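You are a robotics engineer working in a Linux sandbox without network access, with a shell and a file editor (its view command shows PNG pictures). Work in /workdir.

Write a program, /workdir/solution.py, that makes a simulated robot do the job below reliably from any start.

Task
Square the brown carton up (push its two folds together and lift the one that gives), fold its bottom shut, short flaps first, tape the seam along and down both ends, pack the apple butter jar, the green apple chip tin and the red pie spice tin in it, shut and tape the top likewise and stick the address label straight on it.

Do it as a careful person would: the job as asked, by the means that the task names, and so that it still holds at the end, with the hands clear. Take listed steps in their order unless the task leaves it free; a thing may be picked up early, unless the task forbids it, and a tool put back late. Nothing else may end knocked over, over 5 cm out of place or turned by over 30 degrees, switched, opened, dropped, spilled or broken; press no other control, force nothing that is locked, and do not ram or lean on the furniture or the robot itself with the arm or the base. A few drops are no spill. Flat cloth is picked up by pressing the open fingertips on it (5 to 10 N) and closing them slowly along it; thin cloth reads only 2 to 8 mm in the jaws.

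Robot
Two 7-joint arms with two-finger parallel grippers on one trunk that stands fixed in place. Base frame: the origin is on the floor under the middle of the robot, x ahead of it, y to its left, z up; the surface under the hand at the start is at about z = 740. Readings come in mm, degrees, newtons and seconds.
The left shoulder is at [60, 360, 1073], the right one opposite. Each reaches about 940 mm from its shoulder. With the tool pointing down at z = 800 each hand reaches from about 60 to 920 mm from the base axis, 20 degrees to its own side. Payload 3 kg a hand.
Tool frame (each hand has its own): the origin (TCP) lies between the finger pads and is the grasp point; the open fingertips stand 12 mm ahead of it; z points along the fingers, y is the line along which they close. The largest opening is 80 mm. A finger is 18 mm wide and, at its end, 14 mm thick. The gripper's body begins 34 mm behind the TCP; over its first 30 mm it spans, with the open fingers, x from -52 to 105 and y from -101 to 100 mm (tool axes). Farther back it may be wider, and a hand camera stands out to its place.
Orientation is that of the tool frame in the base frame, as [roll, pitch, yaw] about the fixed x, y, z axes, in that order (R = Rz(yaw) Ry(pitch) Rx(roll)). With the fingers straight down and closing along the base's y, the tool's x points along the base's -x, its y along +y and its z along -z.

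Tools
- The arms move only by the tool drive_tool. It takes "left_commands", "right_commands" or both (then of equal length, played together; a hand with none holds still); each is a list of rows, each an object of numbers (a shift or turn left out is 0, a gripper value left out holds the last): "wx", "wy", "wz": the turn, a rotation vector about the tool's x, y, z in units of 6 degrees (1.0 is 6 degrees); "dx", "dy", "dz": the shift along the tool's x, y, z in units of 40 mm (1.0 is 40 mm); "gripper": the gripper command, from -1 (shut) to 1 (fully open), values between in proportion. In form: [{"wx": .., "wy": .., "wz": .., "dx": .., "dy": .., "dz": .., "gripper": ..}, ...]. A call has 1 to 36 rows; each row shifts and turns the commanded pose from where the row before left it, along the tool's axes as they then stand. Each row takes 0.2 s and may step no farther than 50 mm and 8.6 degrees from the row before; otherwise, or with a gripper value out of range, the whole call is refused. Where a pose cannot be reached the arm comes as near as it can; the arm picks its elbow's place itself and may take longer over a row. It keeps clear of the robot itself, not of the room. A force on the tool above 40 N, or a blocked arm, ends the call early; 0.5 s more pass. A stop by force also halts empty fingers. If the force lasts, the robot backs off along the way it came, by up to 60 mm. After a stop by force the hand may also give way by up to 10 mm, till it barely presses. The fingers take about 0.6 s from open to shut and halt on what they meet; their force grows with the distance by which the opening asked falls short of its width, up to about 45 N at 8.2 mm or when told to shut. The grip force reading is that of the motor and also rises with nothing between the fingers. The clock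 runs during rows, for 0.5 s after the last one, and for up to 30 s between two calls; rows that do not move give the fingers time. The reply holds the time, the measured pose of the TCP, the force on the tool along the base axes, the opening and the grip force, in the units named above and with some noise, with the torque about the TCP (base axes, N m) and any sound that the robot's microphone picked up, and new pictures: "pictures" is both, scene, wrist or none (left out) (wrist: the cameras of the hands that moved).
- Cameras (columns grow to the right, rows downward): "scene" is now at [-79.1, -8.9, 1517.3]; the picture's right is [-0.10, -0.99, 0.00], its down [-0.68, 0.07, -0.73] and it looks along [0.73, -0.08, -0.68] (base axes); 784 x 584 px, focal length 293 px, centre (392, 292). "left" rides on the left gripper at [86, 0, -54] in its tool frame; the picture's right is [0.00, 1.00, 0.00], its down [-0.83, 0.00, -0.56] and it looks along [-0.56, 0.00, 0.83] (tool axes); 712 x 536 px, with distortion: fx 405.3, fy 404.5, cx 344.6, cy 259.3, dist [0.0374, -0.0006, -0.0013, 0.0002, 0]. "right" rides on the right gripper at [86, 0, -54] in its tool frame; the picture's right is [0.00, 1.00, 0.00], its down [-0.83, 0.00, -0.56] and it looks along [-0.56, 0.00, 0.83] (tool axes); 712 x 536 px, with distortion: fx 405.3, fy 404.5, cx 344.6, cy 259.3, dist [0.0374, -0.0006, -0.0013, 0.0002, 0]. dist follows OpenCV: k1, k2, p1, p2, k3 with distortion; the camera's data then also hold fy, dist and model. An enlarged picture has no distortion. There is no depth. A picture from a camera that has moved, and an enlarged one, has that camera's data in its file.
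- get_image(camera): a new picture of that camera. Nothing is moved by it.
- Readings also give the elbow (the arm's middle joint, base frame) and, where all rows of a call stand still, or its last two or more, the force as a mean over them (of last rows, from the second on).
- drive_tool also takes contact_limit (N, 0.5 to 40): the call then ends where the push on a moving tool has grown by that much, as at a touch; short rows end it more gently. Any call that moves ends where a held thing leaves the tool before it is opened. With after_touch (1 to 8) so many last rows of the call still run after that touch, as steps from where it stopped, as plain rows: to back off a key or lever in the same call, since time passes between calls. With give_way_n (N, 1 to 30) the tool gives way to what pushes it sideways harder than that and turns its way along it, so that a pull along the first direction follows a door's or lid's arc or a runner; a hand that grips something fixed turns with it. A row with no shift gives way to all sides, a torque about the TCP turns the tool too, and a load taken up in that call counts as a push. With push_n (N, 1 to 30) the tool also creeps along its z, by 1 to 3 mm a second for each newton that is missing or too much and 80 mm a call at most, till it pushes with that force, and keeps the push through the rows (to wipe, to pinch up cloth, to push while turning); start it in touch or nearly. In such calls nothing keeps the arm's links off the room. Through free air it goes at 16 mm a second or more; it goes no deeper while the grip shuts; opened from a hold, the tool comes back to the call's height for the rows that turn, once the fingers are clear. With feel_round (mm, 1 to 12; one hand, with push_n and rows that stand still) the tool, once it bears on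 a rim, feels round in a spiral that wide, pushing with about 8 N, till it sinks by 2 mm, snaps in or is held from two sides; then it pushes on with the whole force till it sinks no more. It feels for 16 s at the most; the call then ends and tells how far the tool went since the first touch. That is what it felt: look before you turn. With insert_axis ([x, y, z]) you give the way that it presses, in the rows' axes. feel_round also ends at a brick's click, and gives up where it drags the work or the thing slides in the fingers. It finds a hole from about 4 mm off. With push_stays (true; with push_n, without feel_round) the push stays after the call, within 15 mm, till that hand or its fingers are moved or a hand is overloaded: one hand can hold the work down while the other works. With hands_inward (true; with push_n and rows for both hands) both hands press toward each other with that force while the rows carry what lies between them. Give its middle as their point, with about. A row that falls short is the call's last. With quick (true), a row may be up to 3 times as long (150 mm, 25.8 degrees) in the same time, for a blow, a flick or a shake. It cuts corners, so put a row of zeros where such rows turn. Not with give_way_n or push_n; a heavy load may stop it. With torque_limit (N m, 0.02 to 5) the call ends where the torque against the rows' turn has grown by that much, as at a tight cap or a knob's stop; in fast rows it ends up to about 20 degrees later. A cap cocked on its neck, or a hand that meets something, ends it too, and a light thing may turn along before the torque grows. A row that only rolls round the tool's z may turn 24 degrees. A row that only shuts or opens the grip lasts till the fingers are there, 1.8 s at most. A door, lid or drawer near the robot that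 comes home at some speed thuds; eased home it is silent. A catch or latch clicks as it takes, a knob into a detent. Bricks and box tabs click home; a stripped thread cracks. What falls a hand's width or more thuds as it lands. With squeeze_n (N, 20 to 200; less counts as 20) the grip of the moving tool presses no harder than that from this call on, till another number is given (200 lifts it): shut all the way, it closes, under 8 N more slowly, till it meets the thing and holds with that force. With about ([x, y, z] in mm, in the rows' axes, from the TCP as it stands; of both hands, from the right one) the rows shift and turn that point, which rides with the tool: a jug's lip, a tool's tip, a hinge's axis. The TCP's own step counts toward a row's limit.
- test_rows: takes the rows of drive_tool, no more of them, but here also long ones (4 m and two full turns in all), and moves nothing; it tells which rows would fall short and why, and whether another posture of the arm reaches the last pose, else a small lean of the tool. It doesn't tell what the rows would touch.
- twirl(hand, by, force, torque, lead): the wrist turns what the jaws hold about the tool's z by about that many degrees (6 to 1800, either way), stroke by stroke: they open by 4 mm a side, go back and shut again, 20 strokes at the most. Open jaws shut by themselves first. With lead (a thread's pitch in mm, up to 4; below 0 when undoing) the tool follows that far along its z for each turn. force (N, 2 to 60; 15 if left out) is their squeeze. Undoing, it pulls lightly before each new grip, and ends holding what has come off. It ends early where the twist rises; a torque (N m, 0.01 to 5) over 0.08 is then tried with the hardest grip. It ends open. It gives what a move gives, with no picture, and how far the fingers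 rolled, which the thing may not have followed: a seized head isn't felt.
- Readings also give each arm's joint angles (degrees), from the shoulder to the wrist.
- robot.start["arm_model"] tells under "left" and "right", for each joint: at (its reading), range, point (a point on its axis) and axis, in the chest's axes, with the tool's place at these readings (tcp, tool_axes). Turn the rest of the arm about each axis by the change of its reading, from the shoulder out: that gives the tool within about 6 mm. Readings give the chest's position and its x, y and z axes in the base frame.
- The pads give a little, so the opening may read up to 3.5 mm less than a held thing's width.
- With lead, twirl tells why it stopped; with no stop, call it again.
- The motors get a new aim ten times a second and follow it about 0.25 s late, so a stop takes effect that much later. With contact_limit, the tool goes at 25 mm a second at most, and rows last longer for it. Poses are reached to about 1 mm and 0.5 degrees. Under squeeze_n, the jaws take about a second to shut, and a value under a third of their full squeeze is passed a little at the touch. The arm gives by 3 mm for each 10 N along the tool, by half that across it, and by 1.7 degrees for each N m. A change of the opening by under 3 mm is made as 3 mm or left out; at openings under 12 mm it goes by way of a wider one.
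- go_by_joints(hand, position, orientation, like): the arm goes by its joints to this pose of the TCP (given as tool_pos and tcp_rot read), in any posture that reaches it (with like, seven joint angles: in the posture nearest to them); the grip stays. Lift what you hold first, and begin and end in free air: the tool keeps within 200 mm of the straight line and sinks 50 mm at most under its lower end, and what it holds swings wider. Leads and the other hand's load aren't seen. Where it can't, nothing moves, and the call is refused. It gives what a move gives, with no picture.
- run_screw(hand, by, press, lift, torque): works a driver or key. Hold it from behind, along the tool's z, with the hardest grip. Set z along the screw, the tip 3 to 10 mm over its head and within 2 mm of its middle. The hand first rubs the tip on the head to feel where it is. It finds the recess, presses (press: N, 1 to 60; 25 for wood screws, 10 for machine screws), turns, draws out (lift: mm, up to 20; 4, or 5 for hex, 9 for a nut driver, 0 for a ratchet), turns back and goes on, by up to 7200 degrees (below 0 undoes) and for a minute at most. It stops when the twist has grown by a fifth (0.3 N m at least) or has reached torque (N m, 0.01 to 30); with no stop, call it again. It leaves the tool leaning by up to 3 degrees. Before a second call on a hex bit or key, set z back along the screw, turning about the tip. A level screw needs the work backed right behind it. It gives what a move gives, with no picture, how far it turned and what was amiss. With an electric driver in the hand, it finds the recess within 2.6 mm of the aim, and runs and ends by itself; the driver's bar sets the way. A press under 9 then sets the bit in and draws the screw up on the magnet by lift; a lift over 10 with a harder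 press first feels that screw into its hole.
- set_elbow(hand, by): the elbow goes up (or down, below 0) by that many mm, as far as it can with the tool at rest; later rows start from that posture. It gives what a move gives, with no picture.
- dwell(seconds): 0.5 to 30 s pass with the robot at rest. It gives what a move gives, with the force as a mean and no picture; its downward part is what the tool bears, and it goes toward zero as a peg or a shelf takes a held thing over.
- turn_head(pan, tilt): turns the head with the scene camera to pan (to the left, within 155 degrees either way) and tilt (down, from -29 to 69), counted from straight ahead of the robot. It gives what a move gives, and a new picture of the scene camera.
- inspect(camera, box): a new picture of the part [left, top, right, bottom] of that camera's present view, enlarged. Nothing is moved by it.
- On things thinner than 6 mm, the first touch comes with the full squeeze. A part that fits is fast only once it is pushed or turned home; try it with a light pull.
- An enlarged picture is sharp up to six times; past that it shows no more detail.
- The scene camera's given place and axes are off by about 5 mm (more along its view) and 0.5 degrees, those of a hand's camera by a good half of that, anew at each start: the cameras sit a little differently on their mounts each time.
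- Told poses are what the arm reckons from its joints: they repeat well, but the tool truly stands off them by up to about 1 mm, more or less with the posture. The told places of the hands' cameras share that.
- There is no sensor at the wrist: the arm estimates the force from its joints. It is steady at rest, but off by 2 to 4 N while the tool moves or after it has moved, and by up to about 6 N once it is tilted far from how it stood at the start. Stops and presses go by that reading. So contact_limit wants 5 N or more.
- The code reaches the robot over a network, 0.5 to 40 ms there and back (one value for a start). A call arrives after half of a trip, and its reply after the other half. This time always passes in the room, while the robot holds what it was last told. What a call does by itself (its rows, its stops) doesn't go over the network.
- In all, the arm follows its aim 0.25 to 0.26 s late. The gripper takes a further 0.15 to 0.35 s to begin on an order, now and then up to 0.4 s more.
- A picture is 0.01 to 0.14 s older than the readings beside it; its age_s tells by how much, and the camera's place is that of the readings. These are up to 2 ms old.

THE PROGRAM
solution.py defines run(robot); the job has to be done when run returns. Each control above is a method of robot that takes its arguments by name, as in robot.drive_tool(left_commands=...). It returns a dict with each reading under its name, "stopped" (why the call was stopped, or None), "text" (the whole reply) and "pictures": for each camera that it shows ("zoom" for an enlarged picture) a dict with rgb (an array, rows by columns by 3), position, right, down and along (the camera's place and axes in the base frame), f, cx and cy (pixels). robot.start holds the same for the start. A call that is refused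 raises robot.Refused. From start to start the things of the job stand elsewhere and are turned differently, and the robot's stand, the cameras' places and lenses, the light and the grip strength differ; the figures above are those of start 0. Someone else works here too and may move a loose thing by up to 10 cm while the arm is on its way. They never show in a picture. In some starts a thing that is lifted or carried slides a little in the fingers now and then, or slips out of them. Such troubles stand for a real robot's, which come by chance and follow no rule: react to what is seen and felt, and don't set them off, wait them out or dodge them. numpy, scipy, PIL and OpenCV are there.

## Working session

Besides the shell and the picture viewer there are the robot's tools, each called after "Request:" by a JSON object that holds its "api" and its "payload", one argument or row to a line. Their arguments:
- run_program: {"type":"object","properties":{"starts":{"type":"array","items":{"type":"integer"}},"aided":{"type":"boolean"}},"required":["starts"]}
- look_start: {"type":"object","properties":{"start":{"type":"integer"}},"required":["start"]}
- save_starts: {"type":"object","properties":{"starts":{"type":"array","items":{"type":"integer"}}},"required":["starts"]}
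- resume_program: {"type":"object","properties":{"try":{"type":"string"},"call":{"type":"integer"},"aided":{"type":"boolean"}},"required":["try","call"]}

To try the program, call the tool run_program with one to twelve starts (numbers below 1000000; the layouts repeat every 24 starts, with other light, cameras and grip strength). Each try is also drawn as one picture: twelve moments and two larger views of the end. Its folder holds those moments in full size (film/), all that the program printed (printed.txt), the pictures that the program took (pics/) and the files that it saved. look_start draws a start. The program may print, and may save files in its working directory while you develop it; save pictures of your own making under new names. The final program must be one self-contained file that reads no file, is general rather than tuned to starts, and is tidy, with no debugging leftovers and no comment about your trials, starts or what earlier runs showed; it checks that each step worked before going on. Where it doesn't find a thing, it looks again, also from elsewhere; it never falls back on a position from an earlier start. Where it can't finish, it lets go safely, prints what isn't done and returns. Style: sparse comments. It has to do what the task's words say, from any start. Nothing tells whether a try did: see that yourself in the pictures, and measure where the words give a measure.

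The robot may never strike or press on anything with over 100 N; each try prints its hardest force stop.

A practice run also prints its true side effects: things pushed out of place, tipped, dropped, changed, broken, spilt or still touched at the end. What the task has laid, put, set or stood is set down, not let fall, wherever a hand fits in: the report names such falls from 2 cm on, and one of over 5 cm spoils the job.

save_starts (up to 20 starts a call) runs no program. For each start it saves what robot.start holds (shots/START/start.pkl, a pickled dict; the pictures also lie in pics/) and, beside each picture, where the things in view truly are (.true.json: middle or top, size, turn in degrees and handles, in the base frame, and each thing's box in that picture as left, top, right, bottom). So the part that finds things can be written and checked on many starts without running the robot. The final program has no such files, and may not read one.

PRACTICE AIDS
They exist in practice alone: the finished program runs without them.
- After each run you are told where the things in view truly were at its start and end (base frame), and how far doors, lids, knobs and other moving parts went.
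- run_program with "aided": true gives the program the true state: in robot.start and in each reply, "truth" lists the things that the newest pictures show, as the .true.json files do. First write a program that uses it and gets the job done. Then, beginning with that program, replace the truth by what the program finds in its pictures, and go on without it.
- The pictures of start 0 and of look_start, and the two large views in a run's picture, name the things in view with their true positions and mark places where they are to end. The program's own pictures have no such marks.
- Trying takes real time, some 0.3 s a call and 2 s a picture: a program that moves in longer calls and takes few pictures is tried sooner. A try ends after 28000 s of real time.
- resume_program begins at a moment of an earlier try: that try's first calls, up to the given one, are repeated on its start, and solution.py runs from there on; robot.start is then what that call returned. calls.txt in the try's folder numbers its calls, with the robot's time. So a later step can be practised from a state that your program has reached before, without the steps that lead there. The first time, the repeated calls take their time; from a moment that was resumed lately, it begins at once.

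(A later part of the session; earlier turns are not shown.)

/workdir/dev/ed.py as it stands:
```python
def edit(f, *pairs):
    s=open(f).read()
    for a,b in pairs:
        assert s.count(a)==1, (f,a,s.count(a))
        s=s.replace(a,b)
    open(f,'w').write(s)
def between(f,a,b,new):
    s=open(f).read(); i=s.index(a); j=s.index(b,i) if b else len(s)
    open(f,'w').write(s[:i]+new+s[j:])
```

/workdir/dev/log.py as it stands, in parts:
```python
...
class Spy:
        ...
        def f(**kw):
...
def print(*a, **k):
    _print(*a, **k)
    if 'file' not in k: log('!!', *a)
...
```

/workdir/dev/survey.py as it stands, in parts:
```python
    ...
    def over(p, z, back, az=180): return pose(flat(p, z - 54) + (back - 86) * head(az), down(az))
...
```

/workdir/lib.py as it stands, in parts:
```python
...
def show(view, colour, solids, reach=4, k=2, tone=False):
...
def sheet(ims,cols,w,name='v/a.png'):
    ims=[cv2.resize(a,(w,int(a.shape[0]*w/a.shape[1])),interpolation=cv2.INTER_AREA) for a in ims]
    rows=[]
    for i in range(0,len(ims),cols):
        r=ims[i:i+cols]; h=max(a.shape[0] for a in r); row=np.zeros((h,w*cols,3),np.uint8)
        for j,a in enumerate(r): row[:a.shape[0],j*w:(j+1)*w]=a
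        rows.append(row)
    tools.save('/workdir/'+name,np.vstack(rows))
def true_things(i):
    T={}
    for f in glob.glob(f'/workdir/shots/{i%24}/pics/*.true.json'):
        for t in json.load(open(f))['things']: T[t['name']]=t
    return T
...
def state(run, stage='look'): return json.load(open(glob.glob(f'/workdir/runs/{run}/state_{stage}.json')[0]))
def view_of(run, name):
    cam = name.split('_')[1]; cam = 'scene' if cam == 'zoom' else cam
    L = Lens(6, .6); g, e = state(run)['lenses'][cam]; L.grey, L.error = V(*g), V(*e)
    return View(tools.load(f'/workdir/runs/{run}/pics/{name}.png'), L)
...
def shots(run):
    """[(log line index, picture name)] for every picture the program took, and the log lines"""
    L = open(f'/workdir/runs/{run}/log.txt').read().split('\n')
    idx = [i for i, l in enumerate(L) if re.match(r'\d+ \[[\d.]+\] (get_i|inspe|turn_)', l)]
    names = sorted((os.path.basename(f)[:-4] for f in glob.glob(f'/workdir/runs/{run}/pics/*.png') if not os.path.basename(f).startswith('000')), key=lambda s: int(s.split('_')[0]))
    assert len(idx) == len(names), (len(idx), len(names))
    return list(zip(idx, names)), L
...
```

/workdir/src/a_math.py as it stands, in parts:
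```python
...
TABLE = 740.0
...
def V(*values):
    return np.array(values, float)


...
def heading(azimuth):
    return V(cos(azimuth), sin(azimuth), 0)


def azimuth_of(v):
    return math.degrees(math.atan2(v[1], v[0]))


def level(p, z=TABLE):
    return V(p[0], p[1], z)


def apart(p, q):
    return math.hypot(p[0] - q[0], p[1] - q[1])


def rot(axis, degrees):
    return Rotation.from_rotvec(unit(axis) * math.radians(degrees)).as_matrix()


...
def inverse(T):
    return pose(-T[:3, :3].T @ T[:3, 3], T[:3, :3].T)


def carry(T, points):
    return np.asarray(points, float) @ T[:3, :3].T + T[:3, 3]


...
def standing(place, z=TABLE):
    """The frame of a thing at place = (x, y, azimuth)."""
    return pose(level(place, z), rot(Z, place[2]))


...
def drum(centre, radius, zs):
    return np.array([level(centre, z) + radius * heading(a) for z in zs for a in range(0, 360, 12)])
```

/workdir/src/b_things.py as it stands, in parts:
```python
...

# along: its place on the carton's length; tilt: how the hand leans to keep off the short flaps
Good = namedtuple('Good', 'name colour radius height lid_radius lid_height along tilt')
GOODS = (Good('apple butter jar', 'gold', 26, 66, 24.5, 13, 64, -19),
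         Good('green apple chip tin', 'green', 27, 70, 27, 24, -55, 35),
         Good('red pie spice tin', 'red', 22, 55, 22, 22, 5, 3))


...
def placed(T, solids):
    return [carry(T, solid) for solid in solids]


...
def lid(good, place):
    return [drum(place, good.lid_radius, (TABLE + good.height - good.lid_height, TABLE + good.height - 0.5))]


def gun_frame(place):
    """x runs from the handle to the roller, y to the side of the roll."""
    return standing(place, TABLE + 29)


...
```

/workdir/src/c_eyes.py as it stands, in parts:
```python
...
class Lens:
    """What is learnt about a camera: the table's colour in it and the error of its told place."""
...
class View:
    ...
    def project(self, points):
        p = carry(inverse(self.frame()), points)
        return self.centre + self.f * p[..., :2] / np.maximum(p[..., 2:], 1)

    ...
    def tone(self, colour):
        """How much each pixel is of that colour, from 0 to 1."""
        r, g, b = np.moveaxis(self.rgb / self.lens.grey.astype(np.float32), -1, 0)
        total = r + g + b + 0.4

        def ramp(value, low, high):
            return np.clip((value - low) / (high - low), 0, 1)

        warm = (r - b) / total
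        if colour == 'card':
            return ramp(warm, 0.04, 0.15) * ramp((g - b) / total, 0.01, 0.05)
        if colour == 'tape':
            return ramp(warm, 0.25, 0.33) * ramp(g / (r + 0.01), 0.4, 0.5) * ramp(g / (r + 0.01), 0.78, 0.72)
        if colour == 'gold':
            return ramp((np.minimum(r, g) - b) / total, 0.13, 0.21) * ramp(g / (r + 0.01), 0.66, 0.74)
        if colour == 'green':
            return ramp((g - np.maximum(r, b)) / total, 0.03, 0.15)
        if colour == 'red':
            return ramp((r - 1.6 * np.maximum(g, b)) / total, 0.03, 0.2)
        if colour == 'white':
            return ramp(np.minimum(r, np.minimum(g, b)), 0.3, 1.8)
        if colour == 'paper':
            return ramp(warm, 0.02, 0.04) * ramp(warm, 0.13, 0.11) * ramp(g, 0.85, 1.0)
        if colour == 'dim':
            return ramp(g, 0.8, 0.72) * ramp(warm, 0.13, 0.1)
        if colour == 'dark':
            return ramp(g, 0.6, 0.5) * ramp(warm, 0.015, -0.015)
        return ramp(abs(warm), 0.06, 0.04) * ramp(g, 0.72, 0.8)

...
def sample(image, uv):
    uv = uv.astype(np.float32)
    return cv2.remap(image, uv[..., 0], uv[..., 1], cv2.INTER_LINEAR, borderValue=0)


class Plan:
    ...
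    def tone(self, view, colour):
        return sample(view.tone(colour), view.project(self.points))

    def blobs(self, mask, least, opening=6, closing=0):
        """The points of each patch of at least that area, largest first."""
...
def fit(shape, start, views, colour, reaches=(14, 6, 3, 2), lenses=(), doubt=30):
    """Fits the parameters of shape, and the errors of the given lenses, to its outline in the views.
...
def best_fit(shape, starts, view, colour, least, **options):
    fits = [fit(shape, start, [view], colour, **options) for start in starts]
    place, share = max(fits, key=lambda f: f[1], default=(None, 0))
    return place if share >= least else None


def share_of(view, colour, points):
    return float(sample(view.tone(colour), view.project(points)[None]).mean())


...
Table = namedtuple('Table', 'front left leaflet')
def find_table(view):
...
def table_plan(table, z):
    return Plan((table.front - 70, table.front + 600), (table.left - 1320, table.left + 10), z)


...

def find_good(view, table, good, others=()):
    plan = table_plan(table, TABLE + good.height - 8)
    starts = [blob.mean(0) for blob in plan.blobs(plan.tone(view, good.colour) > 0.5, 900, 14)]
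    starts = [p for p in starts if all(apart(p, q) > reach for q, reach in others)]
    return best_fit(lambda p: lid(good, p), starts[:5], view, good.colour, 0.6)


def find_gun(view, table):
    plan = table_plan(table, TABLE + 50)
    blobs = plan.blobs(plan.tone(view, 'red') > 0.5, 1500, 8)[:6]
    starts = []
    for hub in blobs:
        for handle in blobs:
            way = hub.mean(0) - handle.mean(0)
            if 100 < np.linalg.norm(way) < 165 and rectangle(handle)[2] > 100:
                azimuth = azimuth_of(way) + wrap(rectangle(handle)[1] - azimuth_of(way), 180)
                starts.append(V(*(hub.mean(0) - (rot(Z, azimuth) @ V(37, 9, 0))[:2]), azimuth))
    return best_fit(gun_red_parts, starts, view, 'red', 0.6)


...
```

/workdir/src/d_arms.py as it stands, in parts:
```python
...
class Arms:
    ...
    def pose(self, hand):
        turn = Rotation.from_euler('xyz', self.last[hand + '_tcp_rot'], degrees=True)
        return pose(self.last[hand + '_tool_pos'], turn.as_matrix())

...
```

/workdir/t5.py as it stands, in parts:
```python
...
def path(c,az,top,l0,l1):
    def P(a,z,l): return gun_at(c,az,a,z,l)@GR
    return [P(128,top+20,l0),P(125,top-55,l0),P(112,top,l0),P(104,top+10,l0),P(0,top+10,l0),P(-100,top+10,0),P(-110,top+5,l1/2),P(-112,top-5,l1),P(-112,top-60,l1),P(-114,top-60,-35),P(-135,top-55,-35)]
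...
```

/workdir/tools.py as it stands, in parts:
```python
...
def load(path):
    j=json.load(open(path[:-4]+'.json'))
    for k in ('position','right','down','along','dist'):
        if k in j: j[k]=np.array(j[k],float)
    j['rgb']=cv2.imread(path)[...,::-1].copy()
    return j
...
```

```bash
cd /workdir && cp -r src bak/src_061 && cat > /tmp/e.py <<'E'
import sys; sys.path.insert(0,'dev')
from ed import *
edit('src/b_things.py',
("""# along: its place on the carton's length; tilt: how the hand leans to keep off the short flaps
Good = namedtuple('Good', 'name colour radius height lid_radius lid_height along tilt')
GOODS = (Good('apple butter jar', 'gold', 26, 66, 24.5, 13, 64, -19),
         Good('green apple chip tin', 'green', 27, 70, 27, 24, -55, 35),
         Good('red pie spice tin', 'red', 22, 55, 22, 22, 5, 3))
""",
"""# along: its place on the carton's length; tilt: how the hand leans to keep off the short flaps
Good = namedtuple('Good', 'name colour body_colour radius height lid_radius lid_height along tilt')
GOODS = (Good('apple butter jar', 'gold', 'red', 26, 66, 24.5, 13, 64, -19),
         Good('green apple chip tin', 'green', 'green', 27, 70, 27, 24, -55, 35),
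         Good('red pie spice tin', 'red', 'red', 22, 55, 22, 22, 5, 3))
"""),
("""def gun_frame(place):""",
'''def fallen_good(good, place):
    """The parts either side of its paper band; place gives its middle and the way from its lid to its foot."""
    T = standing(place, TABLE + good.radius) @ pose(good.height / 2 * X, rot(Y, -90))
    top = drum((0, 0), good.lid_radius, (good.height - max(good.lid_height, 22), good.height))
    return placed(T, [top, drum((0, 0), good.radius, (1, 13))])


def gun_frame(place):'''))
edit('src/c_eyes.py',
('''        """How much each pixel is of that colour, from 0 to 1."""
''','''        """How much each pixel is of that colour, or of one of those colours, from 0 to 1."""
        if isinstance(colour, tuple):
            return np.max([self.tone(one) for one in colour], axis=0)
'''),
("""def find_good(view, table, good, others=()):
    plan = table_plan(table, TABLE + good.height - 8)
    starts = [blob.mean(0) for blob in plan.blobs(plan.tone(view, good.colour) > 0.5, 900, 14)]
    starts = [p for p in starts if all(apart(p, q) > reach for q, reach in others)]
    return best_fit(lambda p: lid(good, p), starts[:5], view, good.colour, 0.6)
""",
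'''def find_good(view, table, good, gun):
    """Its place (x, y) if it stands, or (x, y, azimuth) if it lies."""
    def patches(z, least, opening):
        plan = table_plan(table, TABLE + z)
        middles = [blob.mean(0) for blob in plan.blobs(plan.tone(view, good.colour) > 0.5, least, opening)]
        return [p for p in middles if apart(p, gun) > 170][:5]

    fits = [fit(partial(lid, good), p, [view], good.colour) for p in patches(good.height - 8, 900, 14)]
    if all(share < 0.8 for _, share in fits):
        fits += [fit(partial(fallen_good, good), V(*p + 22 * heading(a)[:2], a), [view], (good.colour, good.body_colour))
                 for p in patches(good.radius + 10, 200, 6) for a in range(0, 360, 45)]
    place, share = max(fits, key=lambda f: f[1], default=(None, 0))
    return place if share > 0.6 else None
'''))
E
python3 /tmp/e.py; cat > t12.py <<'E'
from lib import *
ims=[]
for run,names,g,truth in (('061_start4',('332_zoom','335_left','337_left'),0,(760,441)),('061_start10',('049_zoom','055_left','053_left'),1,(743,215)),('061_start8',('049_zoom','055_left','058_left'),1,(991,105))):
    st=state(run); table=Table(st['table'][0],st['table'][1],None)
    for name in names:
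        v=view_of(run,name); t=time.time()
        good=GOODS[g]
        p=find_good(v,table,good,st['gun'])
        sh=fit(partial(fallen_good,good),p,[v],(good.colour,good.body_colour))[1] if p is not None and len(p)==3 else None
        print(run,name,p,truth,sh,'%.2f s'%(time.time()-t))
        if p is not None and len(p)==3:
            ims.append(show(v,(good.colour,good.body_colour),fallen_good(good,p),4,3))
sheet(ims,5,330)
E
python3 t12.py
```

```text
061_start4 332_zoom None (760, 441) None 0.84 s
061_start4 335_left None (760, 441) None 0.34 s
061_start4 337_left None (760, 441) None 0.33 s
061_start10 049_zoom [742.6 215.5 133.6] (743, 215) 0.7454545454545455 0.57 s
061_start10 055_left [742.5 216.4 134.5] (743, 215) 0.7477477477477478 0.56 s
061_start10 053_left [743.6 216.2 135.6] (743, 215) 0.8350515463917526 0.54 s
061_start8 049_zoom [992.3 103.6 184.5] (991, 105) 0.8351648351648352 0.56 s
061_start8 055_left [991.2 104.6 182.9] (991, 105) 0.8382352941176471 0.53 s
061_start8 058_left [993.1 104.9   5.7] (991, 105) 0.8307692307692308 0.53 s
```

View /workdir/v/a.png

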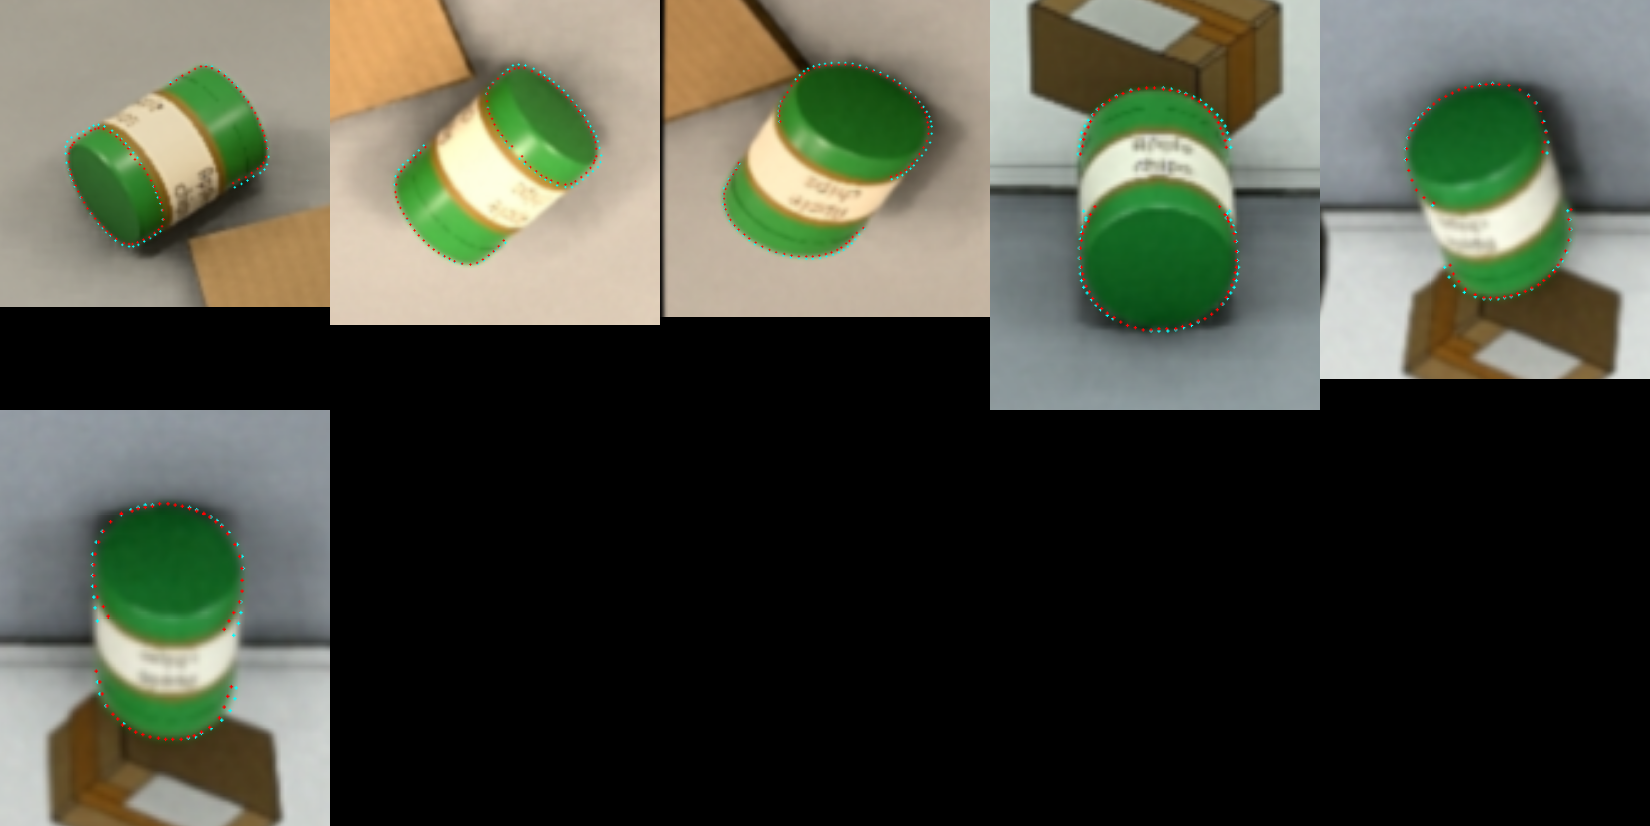

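```bash
cd /workdir && cat > t12.py <<'E'
from lib import *
ims=[]
good=GOODS[0]
for name in ('332_zoom','335_left','337_left'):
    v=view_of('061_start4',name)
    p0=V(760,441,230)
    p,sh=fit(partial(fallen_good,good),p0,[v],('gold','red')); print(p,sh)
    ims.append(show(v,('gold','red'),fallen_good(good,p),4,3)); ims.append(show(v,('gold','red'),fallen_good(good,p),4,3,True))
    T=standing(p, TABLE + good.radius) @ pose(good.height / 2 * X, rot(Y, -90))
    to=carry(inverse(T),v.told[:3,3]); a=azimuth_of(to)
    for z in (5,9,25,44,48,60):
        c=sample(v.rgb,v.project(carry(T,[26*heading(a+d)+z*Z for d in (-60,-30,0,30,60)]))[None])[0]/v.lens.grey
        print(z,(c*100).round().astype(int).tolist())
sheet(ims,6,280)
E
python3 t12.py
```

```text
[754.7 437.1 220.6] 0.27835051546391754
5 [[70, 57, 51], [60, 34, 22], [60, 37, 28], [55, 32, 22], [54, 31, 23]]
9 [[96, 80, 71], [74, 29, 19], [67, 41, 34], [69, 47, 38], [56, 35, 28]]
25 [[111, 106, 92], [145, 137, 120], [155, 147, 131], [154, 146, 130], [154, 138, 123]]
44 [[77, 65, 60], [68, 38, 23], [78, 36, 24], [90, 43, 34], [105, 85, 77]]
48 [[42, 33, 23], [62, 40, 22], [63, 38, 25], [75, 52, 42], [102, 86, 83]]
60 [[70, 56, 25], [115, 91, 29], [124, 101, 33], [94, 75, 20], [87, 81, 68]]
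[771.1 439.5 239.7] 0.3018867924528302
5 [[52, 33, 25], [113, 97, 91], [77, 52, 46], [119, 103, 98], [99, 100, 101]]
9 [[54, 26, 9], [126, 111, 107], [105, 32, 23], [140, 134, 123], [100, 100, 101]]
25 [[113, 106, 90], [150, 143, 127], [159, 152, 136], [156, 149, 133], [100, 100, 102]]
44 [[81, 21, 11], [69, 31, 21], [74, 49, 41], [59, 33, 16], [103, 103, 103]]
48 [[49, 25, 16], [62, 37, 27], [64, 40, 30], [88, 66, 19], [100, 99, 95]]
60 [[76, 62, 18], [93, 71, 9], [159, 131, 62], [109, 99, 72], [102, 102, 103]]
[759.  438.4 229.3] 0.3333333333333333
5 [[39, 18, 9], [51, 30, 21], [54, 29, 16], [60, 34, 22], [81, 70, 68]]
9 [[43, 19, 6], [76, 56, 50], [80, 58, 52], [73, 31, 18], [86, 66, 61]]
25 [[120, 107, 93], [121, 114, 98], [163, 158, 142], [160, 152, 135], [125, 118, 104]]
44 [[105, 76, 68], [97, 38, 27], [91, 36, 23], [79, 43, 33], [88, 70, 68]]
48 [[99, 82, 79], [73, 45, 27], [69, 39, 24], [65, 40, 26], [65, 55, 49]]
60 [[90, 85, 76], [125, 100, 32], [143, 117, 41], [129, 105, 34], [85, 71, 33]]
```

View /workdir/v/a.png

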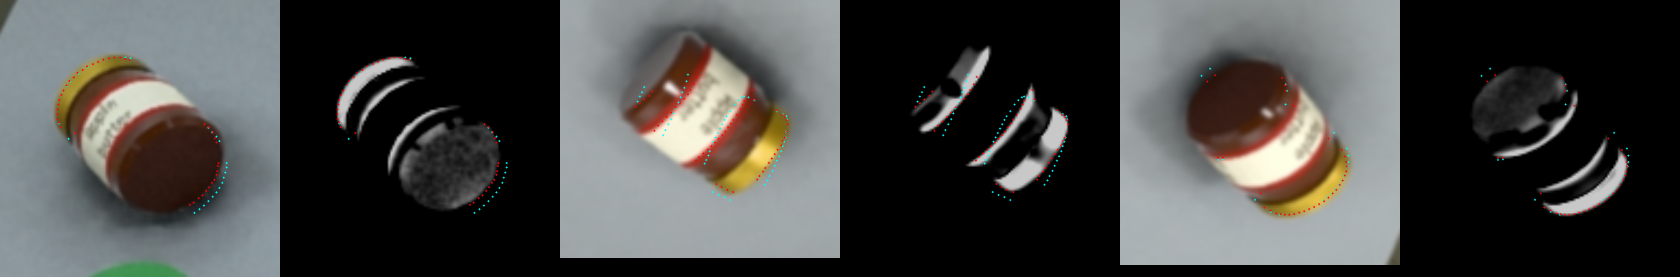

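```bash
cd /workdir && cat > /tmp/e.py <<'E'
import sys; sys.path.insert(0,'dev')
from ed import *
edit('src/b_things.py',
("'gold', 'red', 26","'gold', 'warm', 26"),
('''def fallen_good(good, place):
    """The parts either side of its paper band; place gives its middle and the way from its lid to its foot."""
    T = standing(place, TABLE + good.radius) @ pose(good.height / 2 * X, rot(Y, -90))
    top = drum((0, 0), good.lid_radius, (good.height - max(good.lid_height, 22), good.height))
    return placed(T, [top, drum((0, 0), good.radius, (1, 13))])
''','''def fallen_frame(good, place):
    """place gives the middle of a good that lies on its side, and the way from its lid to its foot."""
    return standing(place, TABLE + good.radius) @ pose(good.height / 2 * X, rot(Y, -90))


def fallen_good(good, place):
    """Its parts on either side of the paper band."""
    top = drum((0, 0), good.lid_radius, (0.6 * good.height, good.height - 0.5))
    return placed(fallen_frame(good, place), [top, drum((0, 0), good.radius, (1, 13))])
'''))
edit('src/c_eyes.py',
('''        """How much each pixel is of that colour, or of one of those colours, from 0 to 1."""
        if isinstance(colour, tuple):
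            return np.max([self.tone(one) for one in colour], axis=0)
''','''        """How much each pixel is of that colour, from 0 to 1."""
'''),
("""        if colour == 'card':
""","""        if colour == 'warm':
            return ramp(warm, 0.06, 0.14)
        if colour == 'card':
"""),
("""        if colour == 'tape':
            return ramp(warm, 0.25, 0.33) * ramp(g / (r + 0.01), 0.4, 0.5) * ramp(g / (r + 0.01), 0.78, 0.72)
""",""))
between('src/c_eyes.py','def find_good','def find_gun','''def find_good(view, table, good, gun):
    """Its place (x, y) if it stands, or (x, y, azimuth) if it has fallen over."""
    def patches(z, least, opening):
        plan = table_plan(table, TABLE + z)
        middles = [blob.mean(0) for blob in plan.blobs(plan.tone(view, good.colour) > 0.5, least, opening)]
        return [p for p in middles if apart(p, gun) > 170][:5]

    def lid_first(place):
        T, depth = fallen_frame(good, place), good.lid_height - 4.5
        facing = azimuth_of(carry(inverse(T), view.told[:3, 3]))
        arc = good.radius * np.array([heading(facing + a) for a in range(-40, 41, 10)])
        top, foot = (share_of(view, good.colour, carry(T, arc + z * Z)) for z in (good.height - depth, depth))
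        return top > foot + 0.3

    fits = [fit(partial(lid, good), p, [view], good.colour) for p in patches(good.height - 8, 900, 14)]
    if all(share < 0.8 for _, share in fits):
        starts = [V(*p + 20 * heading(a)[:2], a) for p in patches(good.radius + 10, 200, 6)[:3] for a in range(0, 360, 30)]
        fallen = (fit(partial(fallen_good, good), p, [view], good.body_colour, (20, 12, 6, 3, 2)) for p in starts)
        fits += [(place, share + 0.1) for place, share in fallen if lid_first(place)]
    place, share = max(fits, key=lambda f: f[1], default=(None, 0))
    return place if share > 0.6 else None


''')
E
python3 /tmp/e.py; grep -n "'tape'" src/*; cat > t12.py <<'E'
from lib import *
ims=[]
for run,names,g,truth in (('061_start4',('332_zoom','335_left','337_left'),0,(760,441)),('061_start10',('049_zoom','055_left','053_left'),1,(743,215)),('061_start8',('049_zoom','055_left','058_left'),1,(991,105))):
    st=state(run); table=Table(st['table'][0],st['table'][1],None)
    for name in names:
        v=view_of(run,name); t=time.time()
        good=GOODS[g]
        p=find_good(v,table,good,st['gun'])
        sh=fit(partial(fallen_good,good),p,[v],good.body_colour)[1] if p is not None and len(p)==3 else None
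        print(run,name,p,truth,sh,'%.2f s'%(time.time()-t))
        if p is not None and len(p)==3:
            ims.append(show(v,good.body_colour,fallen_good(good,p),4,3))
sheet(ims,5,230)
# false positives: all goods in every head zoom of the 'look' stage and later searches
for s in (1,4,5,6,7,8,9,10,11,12,13,14):
    run=f'061_start{s}'; S,L=shots(run); st=state(run); table=Table(st['table'][0],st['table'][1],None)
    out=[]
    for i,n in S:
        if 'zoom_across' in L[i] or 'search:750' in L[i]:
            v=view_of(run,n)
            for good in GOODS:
                p=find_good(v,table,good,st['gun'])
                if p is not None and len(p)==3: out.append((n,good.colour,p.round().tolist()))
    print(s,out[:8],len(out))
E
timeout 570 python3 t12.py
```

```text
061_start4 332_zoom [760.  440.1 223.3] (760, 441) 0.8469387755102041 1.58 s
061_start4 335_left [761.7 442.6 224.8] (760, 441) 0.5892857142857143 0.55 s
061_start4 337_left [761.1 442.3 224.3] (760, 441) 0.8045977011494253 0.56 s
061_start10 049_zoom [742.8 215.4 133.5] (743, 215) 0.7321428571428571 0.94 s
061_start10 055_left [743.  216.1 134.2] (743, 215) 0.78125 0.82 s
061_start10 053_left [743.8 216.  135.3] (743, 215) 0.8247422680412371 0.83 s
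061_start8 049_zoom [992.5 103.7 184.8] (991, 105) 0.8260869565217391 0.87 s
061_start8 055_left [991.2 104.8 183.5] (991, 105) 0.8235294117647058 0.81 s
061_start8 058_left [992.2 104.5 185. ] (991, 105) 0.8307692307692308 0.82 s
1 [] 0
4 [('303_zoom', 'gold', [760.0, 440.0, 223.0]), ('306_left', 'gold', [761.0, 443.0, 225.0]), ('308_left', 'gold', [761.0, 442.0, 224.0]), ('317_zoom', 'gold', [760.0, 440.0, 223.0]), ('320_left', 'gold', [762.0, 443.0, 225.0]), ('322_left', 'gold', [761.0, 442.0, 224.0]), ('332_zoom', 'gold', [760.0, 440.0, 223.0]), ('335_left', 'gold', [762.0, 443.0, 225.0])] 9
5 [] 0
6 [] 0
7 [('019_zoom', 'gold', [733.0, 326.0, 201.0]), ('020_zoom', 'gold', [733.0, 326.0, 201.0]), ('021_zoom', 'gold', [733.0, 326.0, 201.0]), ('022_zoom', 'gold', [733.0, 326.0, 201.0]), ('023_zoom', 'gold', [733.0, 326.0, 201.0]), ('024_zoom', 'gold', [733.0, 326.0, 201.0]), ('038_zoom', 'gold', [732.0, 326.0, 203.0]), ('039_zoom', 'gold', [733.0, 326.0, 203.0])] 13
8 [('036_zoom', 'green', [992.0, 104.0, 185.0]), ('037_zoom', 'green', [992.0, 104.0, 185.0]), ('040_left', 'green', [990.0, 107.0, 185.0]), ('042_left', 'green', [991.0, 105.0, 184.0]), ('045_left', 'green', [992.0, 104.0, 185.0]), ('049_zoom', 'green', [993.0, 104.0, 185.0]), ('050_zoom', 'green', [992.0, 104.0, 185.0]), ('053_left', 'green', [990.0, 107.0, 184.0])] 10
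9 [] 0
10 [('035_zoom', 'green', [743.0, 215.0, 133.0]), ('036_zoom', 'green', [743.0, 215.0, 133.0]), ('040_left', 'green', [744.0, 216.0, 135.0]), ('042_left', 'green', [743.0, 216.0, 134.0]), ('045_left', 'green', [741.0, 215.0, 138.0]), ('049_zoom', 'green', [743.0, 215.0, 134.0]), ('050_zoom', 'green', [743.0, 215.0, 134.0]), ('053_left', 'green', [744.0, 216.0, 135.0])] 10
11 [] 0
12 [] 0
13 [] 0
14 [] 0
```

```bash
cd /workdir && cat > /tmp/e.py <<'E'
import sys; sys.path.insert(0,'dev')
from ed import *
between('src/c_eyes.py','def find_good','def find_gun','''def find_good(view, table, good, gun):
    """Its place (x, y) if it stands, or (x, y, azimuth) if it has fallen over."""
    def patches(z, least, opening):
        plan = table_plan(table, TABLE + z)
        middles = [blob.mean(0) for blob in plan.blobs(plan.tone(view, good.colour) > 0.5, least, opening)]
        return [p for p in middles if apart(p, gun) > 170][:5]

    def band(T, z, colour):
        facing = azimuth_of(carry(inverse(T), view.told[:3, 3]))
        return share_of(view, colour, carry(T, [good.radius * heading(facing + a) + z * Z for a in range(-40, 41, 10)]))

    def lid_first(place):
        T, depth = fallen_frame(good, place), good.lid_height - 4.5
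        return band(T, good.height - depth, good.colour) > band(T, depth, good.colour) + 0.3

    upright = best_fit(partial(lid, good), patches(good.height - 8, 900, 14), view, good.colour, 0.6)
    if upright is not None and band(pose(level(upright)), 8, good.body_colour) > 0.3:
        return upright
    starts = [V(*p + 20 * heading(a)[:2], a) for p in patches(good.radius + 10, 200, 6)[:3] for a in range(0, 360, 30)]
    fits = [fit(partial(fallen_good, good), start, [view], good.body_colour, (20, 12, 6, 3, 2)) for start in starts]
    place, share = max((f for f in fits if lid_first(f[0])), key=lambda f: f[1], default=(None, 0))
    return place if share > (0.5 if upright is None else 0.7) else upright


''')
E
python3 /tmp/e.py; sed -i 's/^sheet(ims,5,230)//' t12.py; cat >> t12.py <<'E'
# the survey pictures of all 24 layouts
for i in range(24):
    for f in glob.glob(f'/workdir/shots/{i}/pics/*_scene.png'):
        L=Lens(6,.6); v=View(tools.load(f),L); table=find_table(v)
        T=true_things(i)
        r=[find_good(v,table,g,(700,-480)) for g in GOODS]
        print(i,[None if p is None else len(p) for p in r],end='; ')
E
timeout 570 python3 t12.py | cut -c1-900
```

```text
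061_start4 332_zoom [760.  440.1 223.3] (760, 441) 0.8469387755102041 1.67 s
061_start4 335_left [761.7 442.6 224.8] (760, 441) 0.5892857142857143 0.52 s
061_start4 337_left [761.1 442.3 224.3] (760, 441) 0.8045977011494253 0.55 s
061_start10 049_zoom [742.8 215.4 133.5] (743, 215) 0.7321428571428571 0.98 s
061_start10 055_left [743.  216.1 134.2] (743, 215) 0.78125 0.89 s
061_start10 053_left [743.8 216.  135.3] (743, 215) 0.8247422680412371 0.89 s
061_start8 049_zoom [992.5 103.7 184.8] (991, 105) 0.8260869565217391 0.92 s
061_start8 055_left [991.2 104.8 183.5] (991, 105) 0.8235294117647058 0.86 s
061_start8 058_left [992.2 104.5 185. ] (991, 105) 0.8307692307692308 0.89 s
1 [] 0
4 [('303_zoom', 'gold', [760.0, 440.0, 223.0]), ('306_left', 'gold', [761.0, 443.0, 225.0]), ('308_left', 'gold', [761.0, 442.0, 224.0]), ('317_zoom', 'gold', [760.0, 440.0, 223.0]), ('320_left', 'gold', [762.0, 443.0, 225.0]), ('322_left', 'gold', [761.0, 442.0, 224.0]), ('332_zoom', 'gold', [760.0, 440.0, 223.0]), ('335_left', 'gold', [762.0, 443.0, 225.0])] 9
5 [] 0
6 [] 0
7 [('441_zoom', 'gold', [549.0, -24.0, -3.0]), ('450_zoom', 'gold', [549.0, -25.0, -3.0])] 2
8 [('036_zoom', 'green', [992.0, 104.0, 185.0]), ('037_zoom', 'green', [992.0, 104.0, 185.0]), ('040_left', 'green', [990.0, 107.0, 185.0]), ('042_left', 'green', [991.0, 105.0, 184.0]), ('045_left', 'green', [992.0, 104.0, 185.0]), ('049_zoom', 'green', [993.0, 104.0, 185.0]), ('050_zoom', 'green', [992.0, 104.0, 185.0]), ('053_left', 'green', [990.0, 107.0, 184.0])] 10
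9 [] 0
10 [('035_zoom', 'green', [743.0, 215.0, 133.0]), ('036_zoom', 'green', [743.0, 215.0, 133.0]), ('040_left', 'green', [744.0, 216.0, 135.0]), ('042_left', 'green', [743.0, 216.0, 134.0]), ('045_left', 'green', [741.0, 215.0, 138.0]), ('049_zoom', 'green', [743.0, 215.0, 134.0]), ('050_zoom', 'green', [743.0, 215.0, 134.0]), ('053_left', 'green', [744.0, 216.0, 135.0])] 10
11 [] 0
12 [] 0
13 [] 0
14 [] 0
0 [2, 2, 2]; 1 [2, 2, 2]; 2 [2, 2, 2]; 3 [2, 2, 2]; 4 [2, 2, 2]; 5 [2, 2, 2]; 6 [2, 2, 2]; 7 [2, 2, 2]; 8 [2, 2, 2]; 9 [2, 2, 2]; 10 [2, 2, 2]; 11 [2, 2, 2]; 12 [2, 2, 2]; 13 [2, 2, 2]; 14 [2, 2, 2]; 15 [2, 2, 2]; 16 [2, 2, 2]; 17 [3, 2, 2]; 18 [2, 2, 2]; 19 [2, 2, 2]; 20 [2, 2, 2]; 21 [2, 2, 2]; 22 [2, 2, 2]; 23 [2, None, 2]; 
```

```bash
cd /workdir && cat > t11.py <<'E'
from lib import *
ims=[]
f=glob.glob('/workdir/shots/17/pics/*_scene.png')[0]
L=Lens(6,.6); v=View(tools.load(f),L); table=find_table(v); good=GOODS[0]
p=find_good(v,table,good,(700,-480)); print(p, {k:t.get('centre',t.get('top')) for k,t in true_things(17).items() if 'jar' in k or 'tin' in k})
print(fit(partial(fallen_good,good),p,[v],'warm'))
ims.append(show(v,'warm',fallen_good(good,p),4,6))
run='061_start7'; v=view_of(run,'441_zoom'); st=state(run); table=Table(st['table'][0],st['table'][1],None)
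p=find_good(v,table,good,st['gun']); print(fit(partial(fallen_good,good),p,[v],'warm'))
ims.append(show(v,'warm',fallen_good(good,p),4,3))
sheet(ims,2,400)
E
python3 t11.py
```

```text
[684.5 197.1 369.1] {'apple butter jar': [648.0, 185.0, 773.0], 'green apple chip tin': [756.0, 235.0, 775.0], 'red pie spice tin': [729.0, 315.0, 767.0]}
(array([684.3, 197.2, 369.5]), np.float64(0.6956521739130435))
(array([549.3, -24.4,  -3. ]), np.float64(0.5263157894736842))
```

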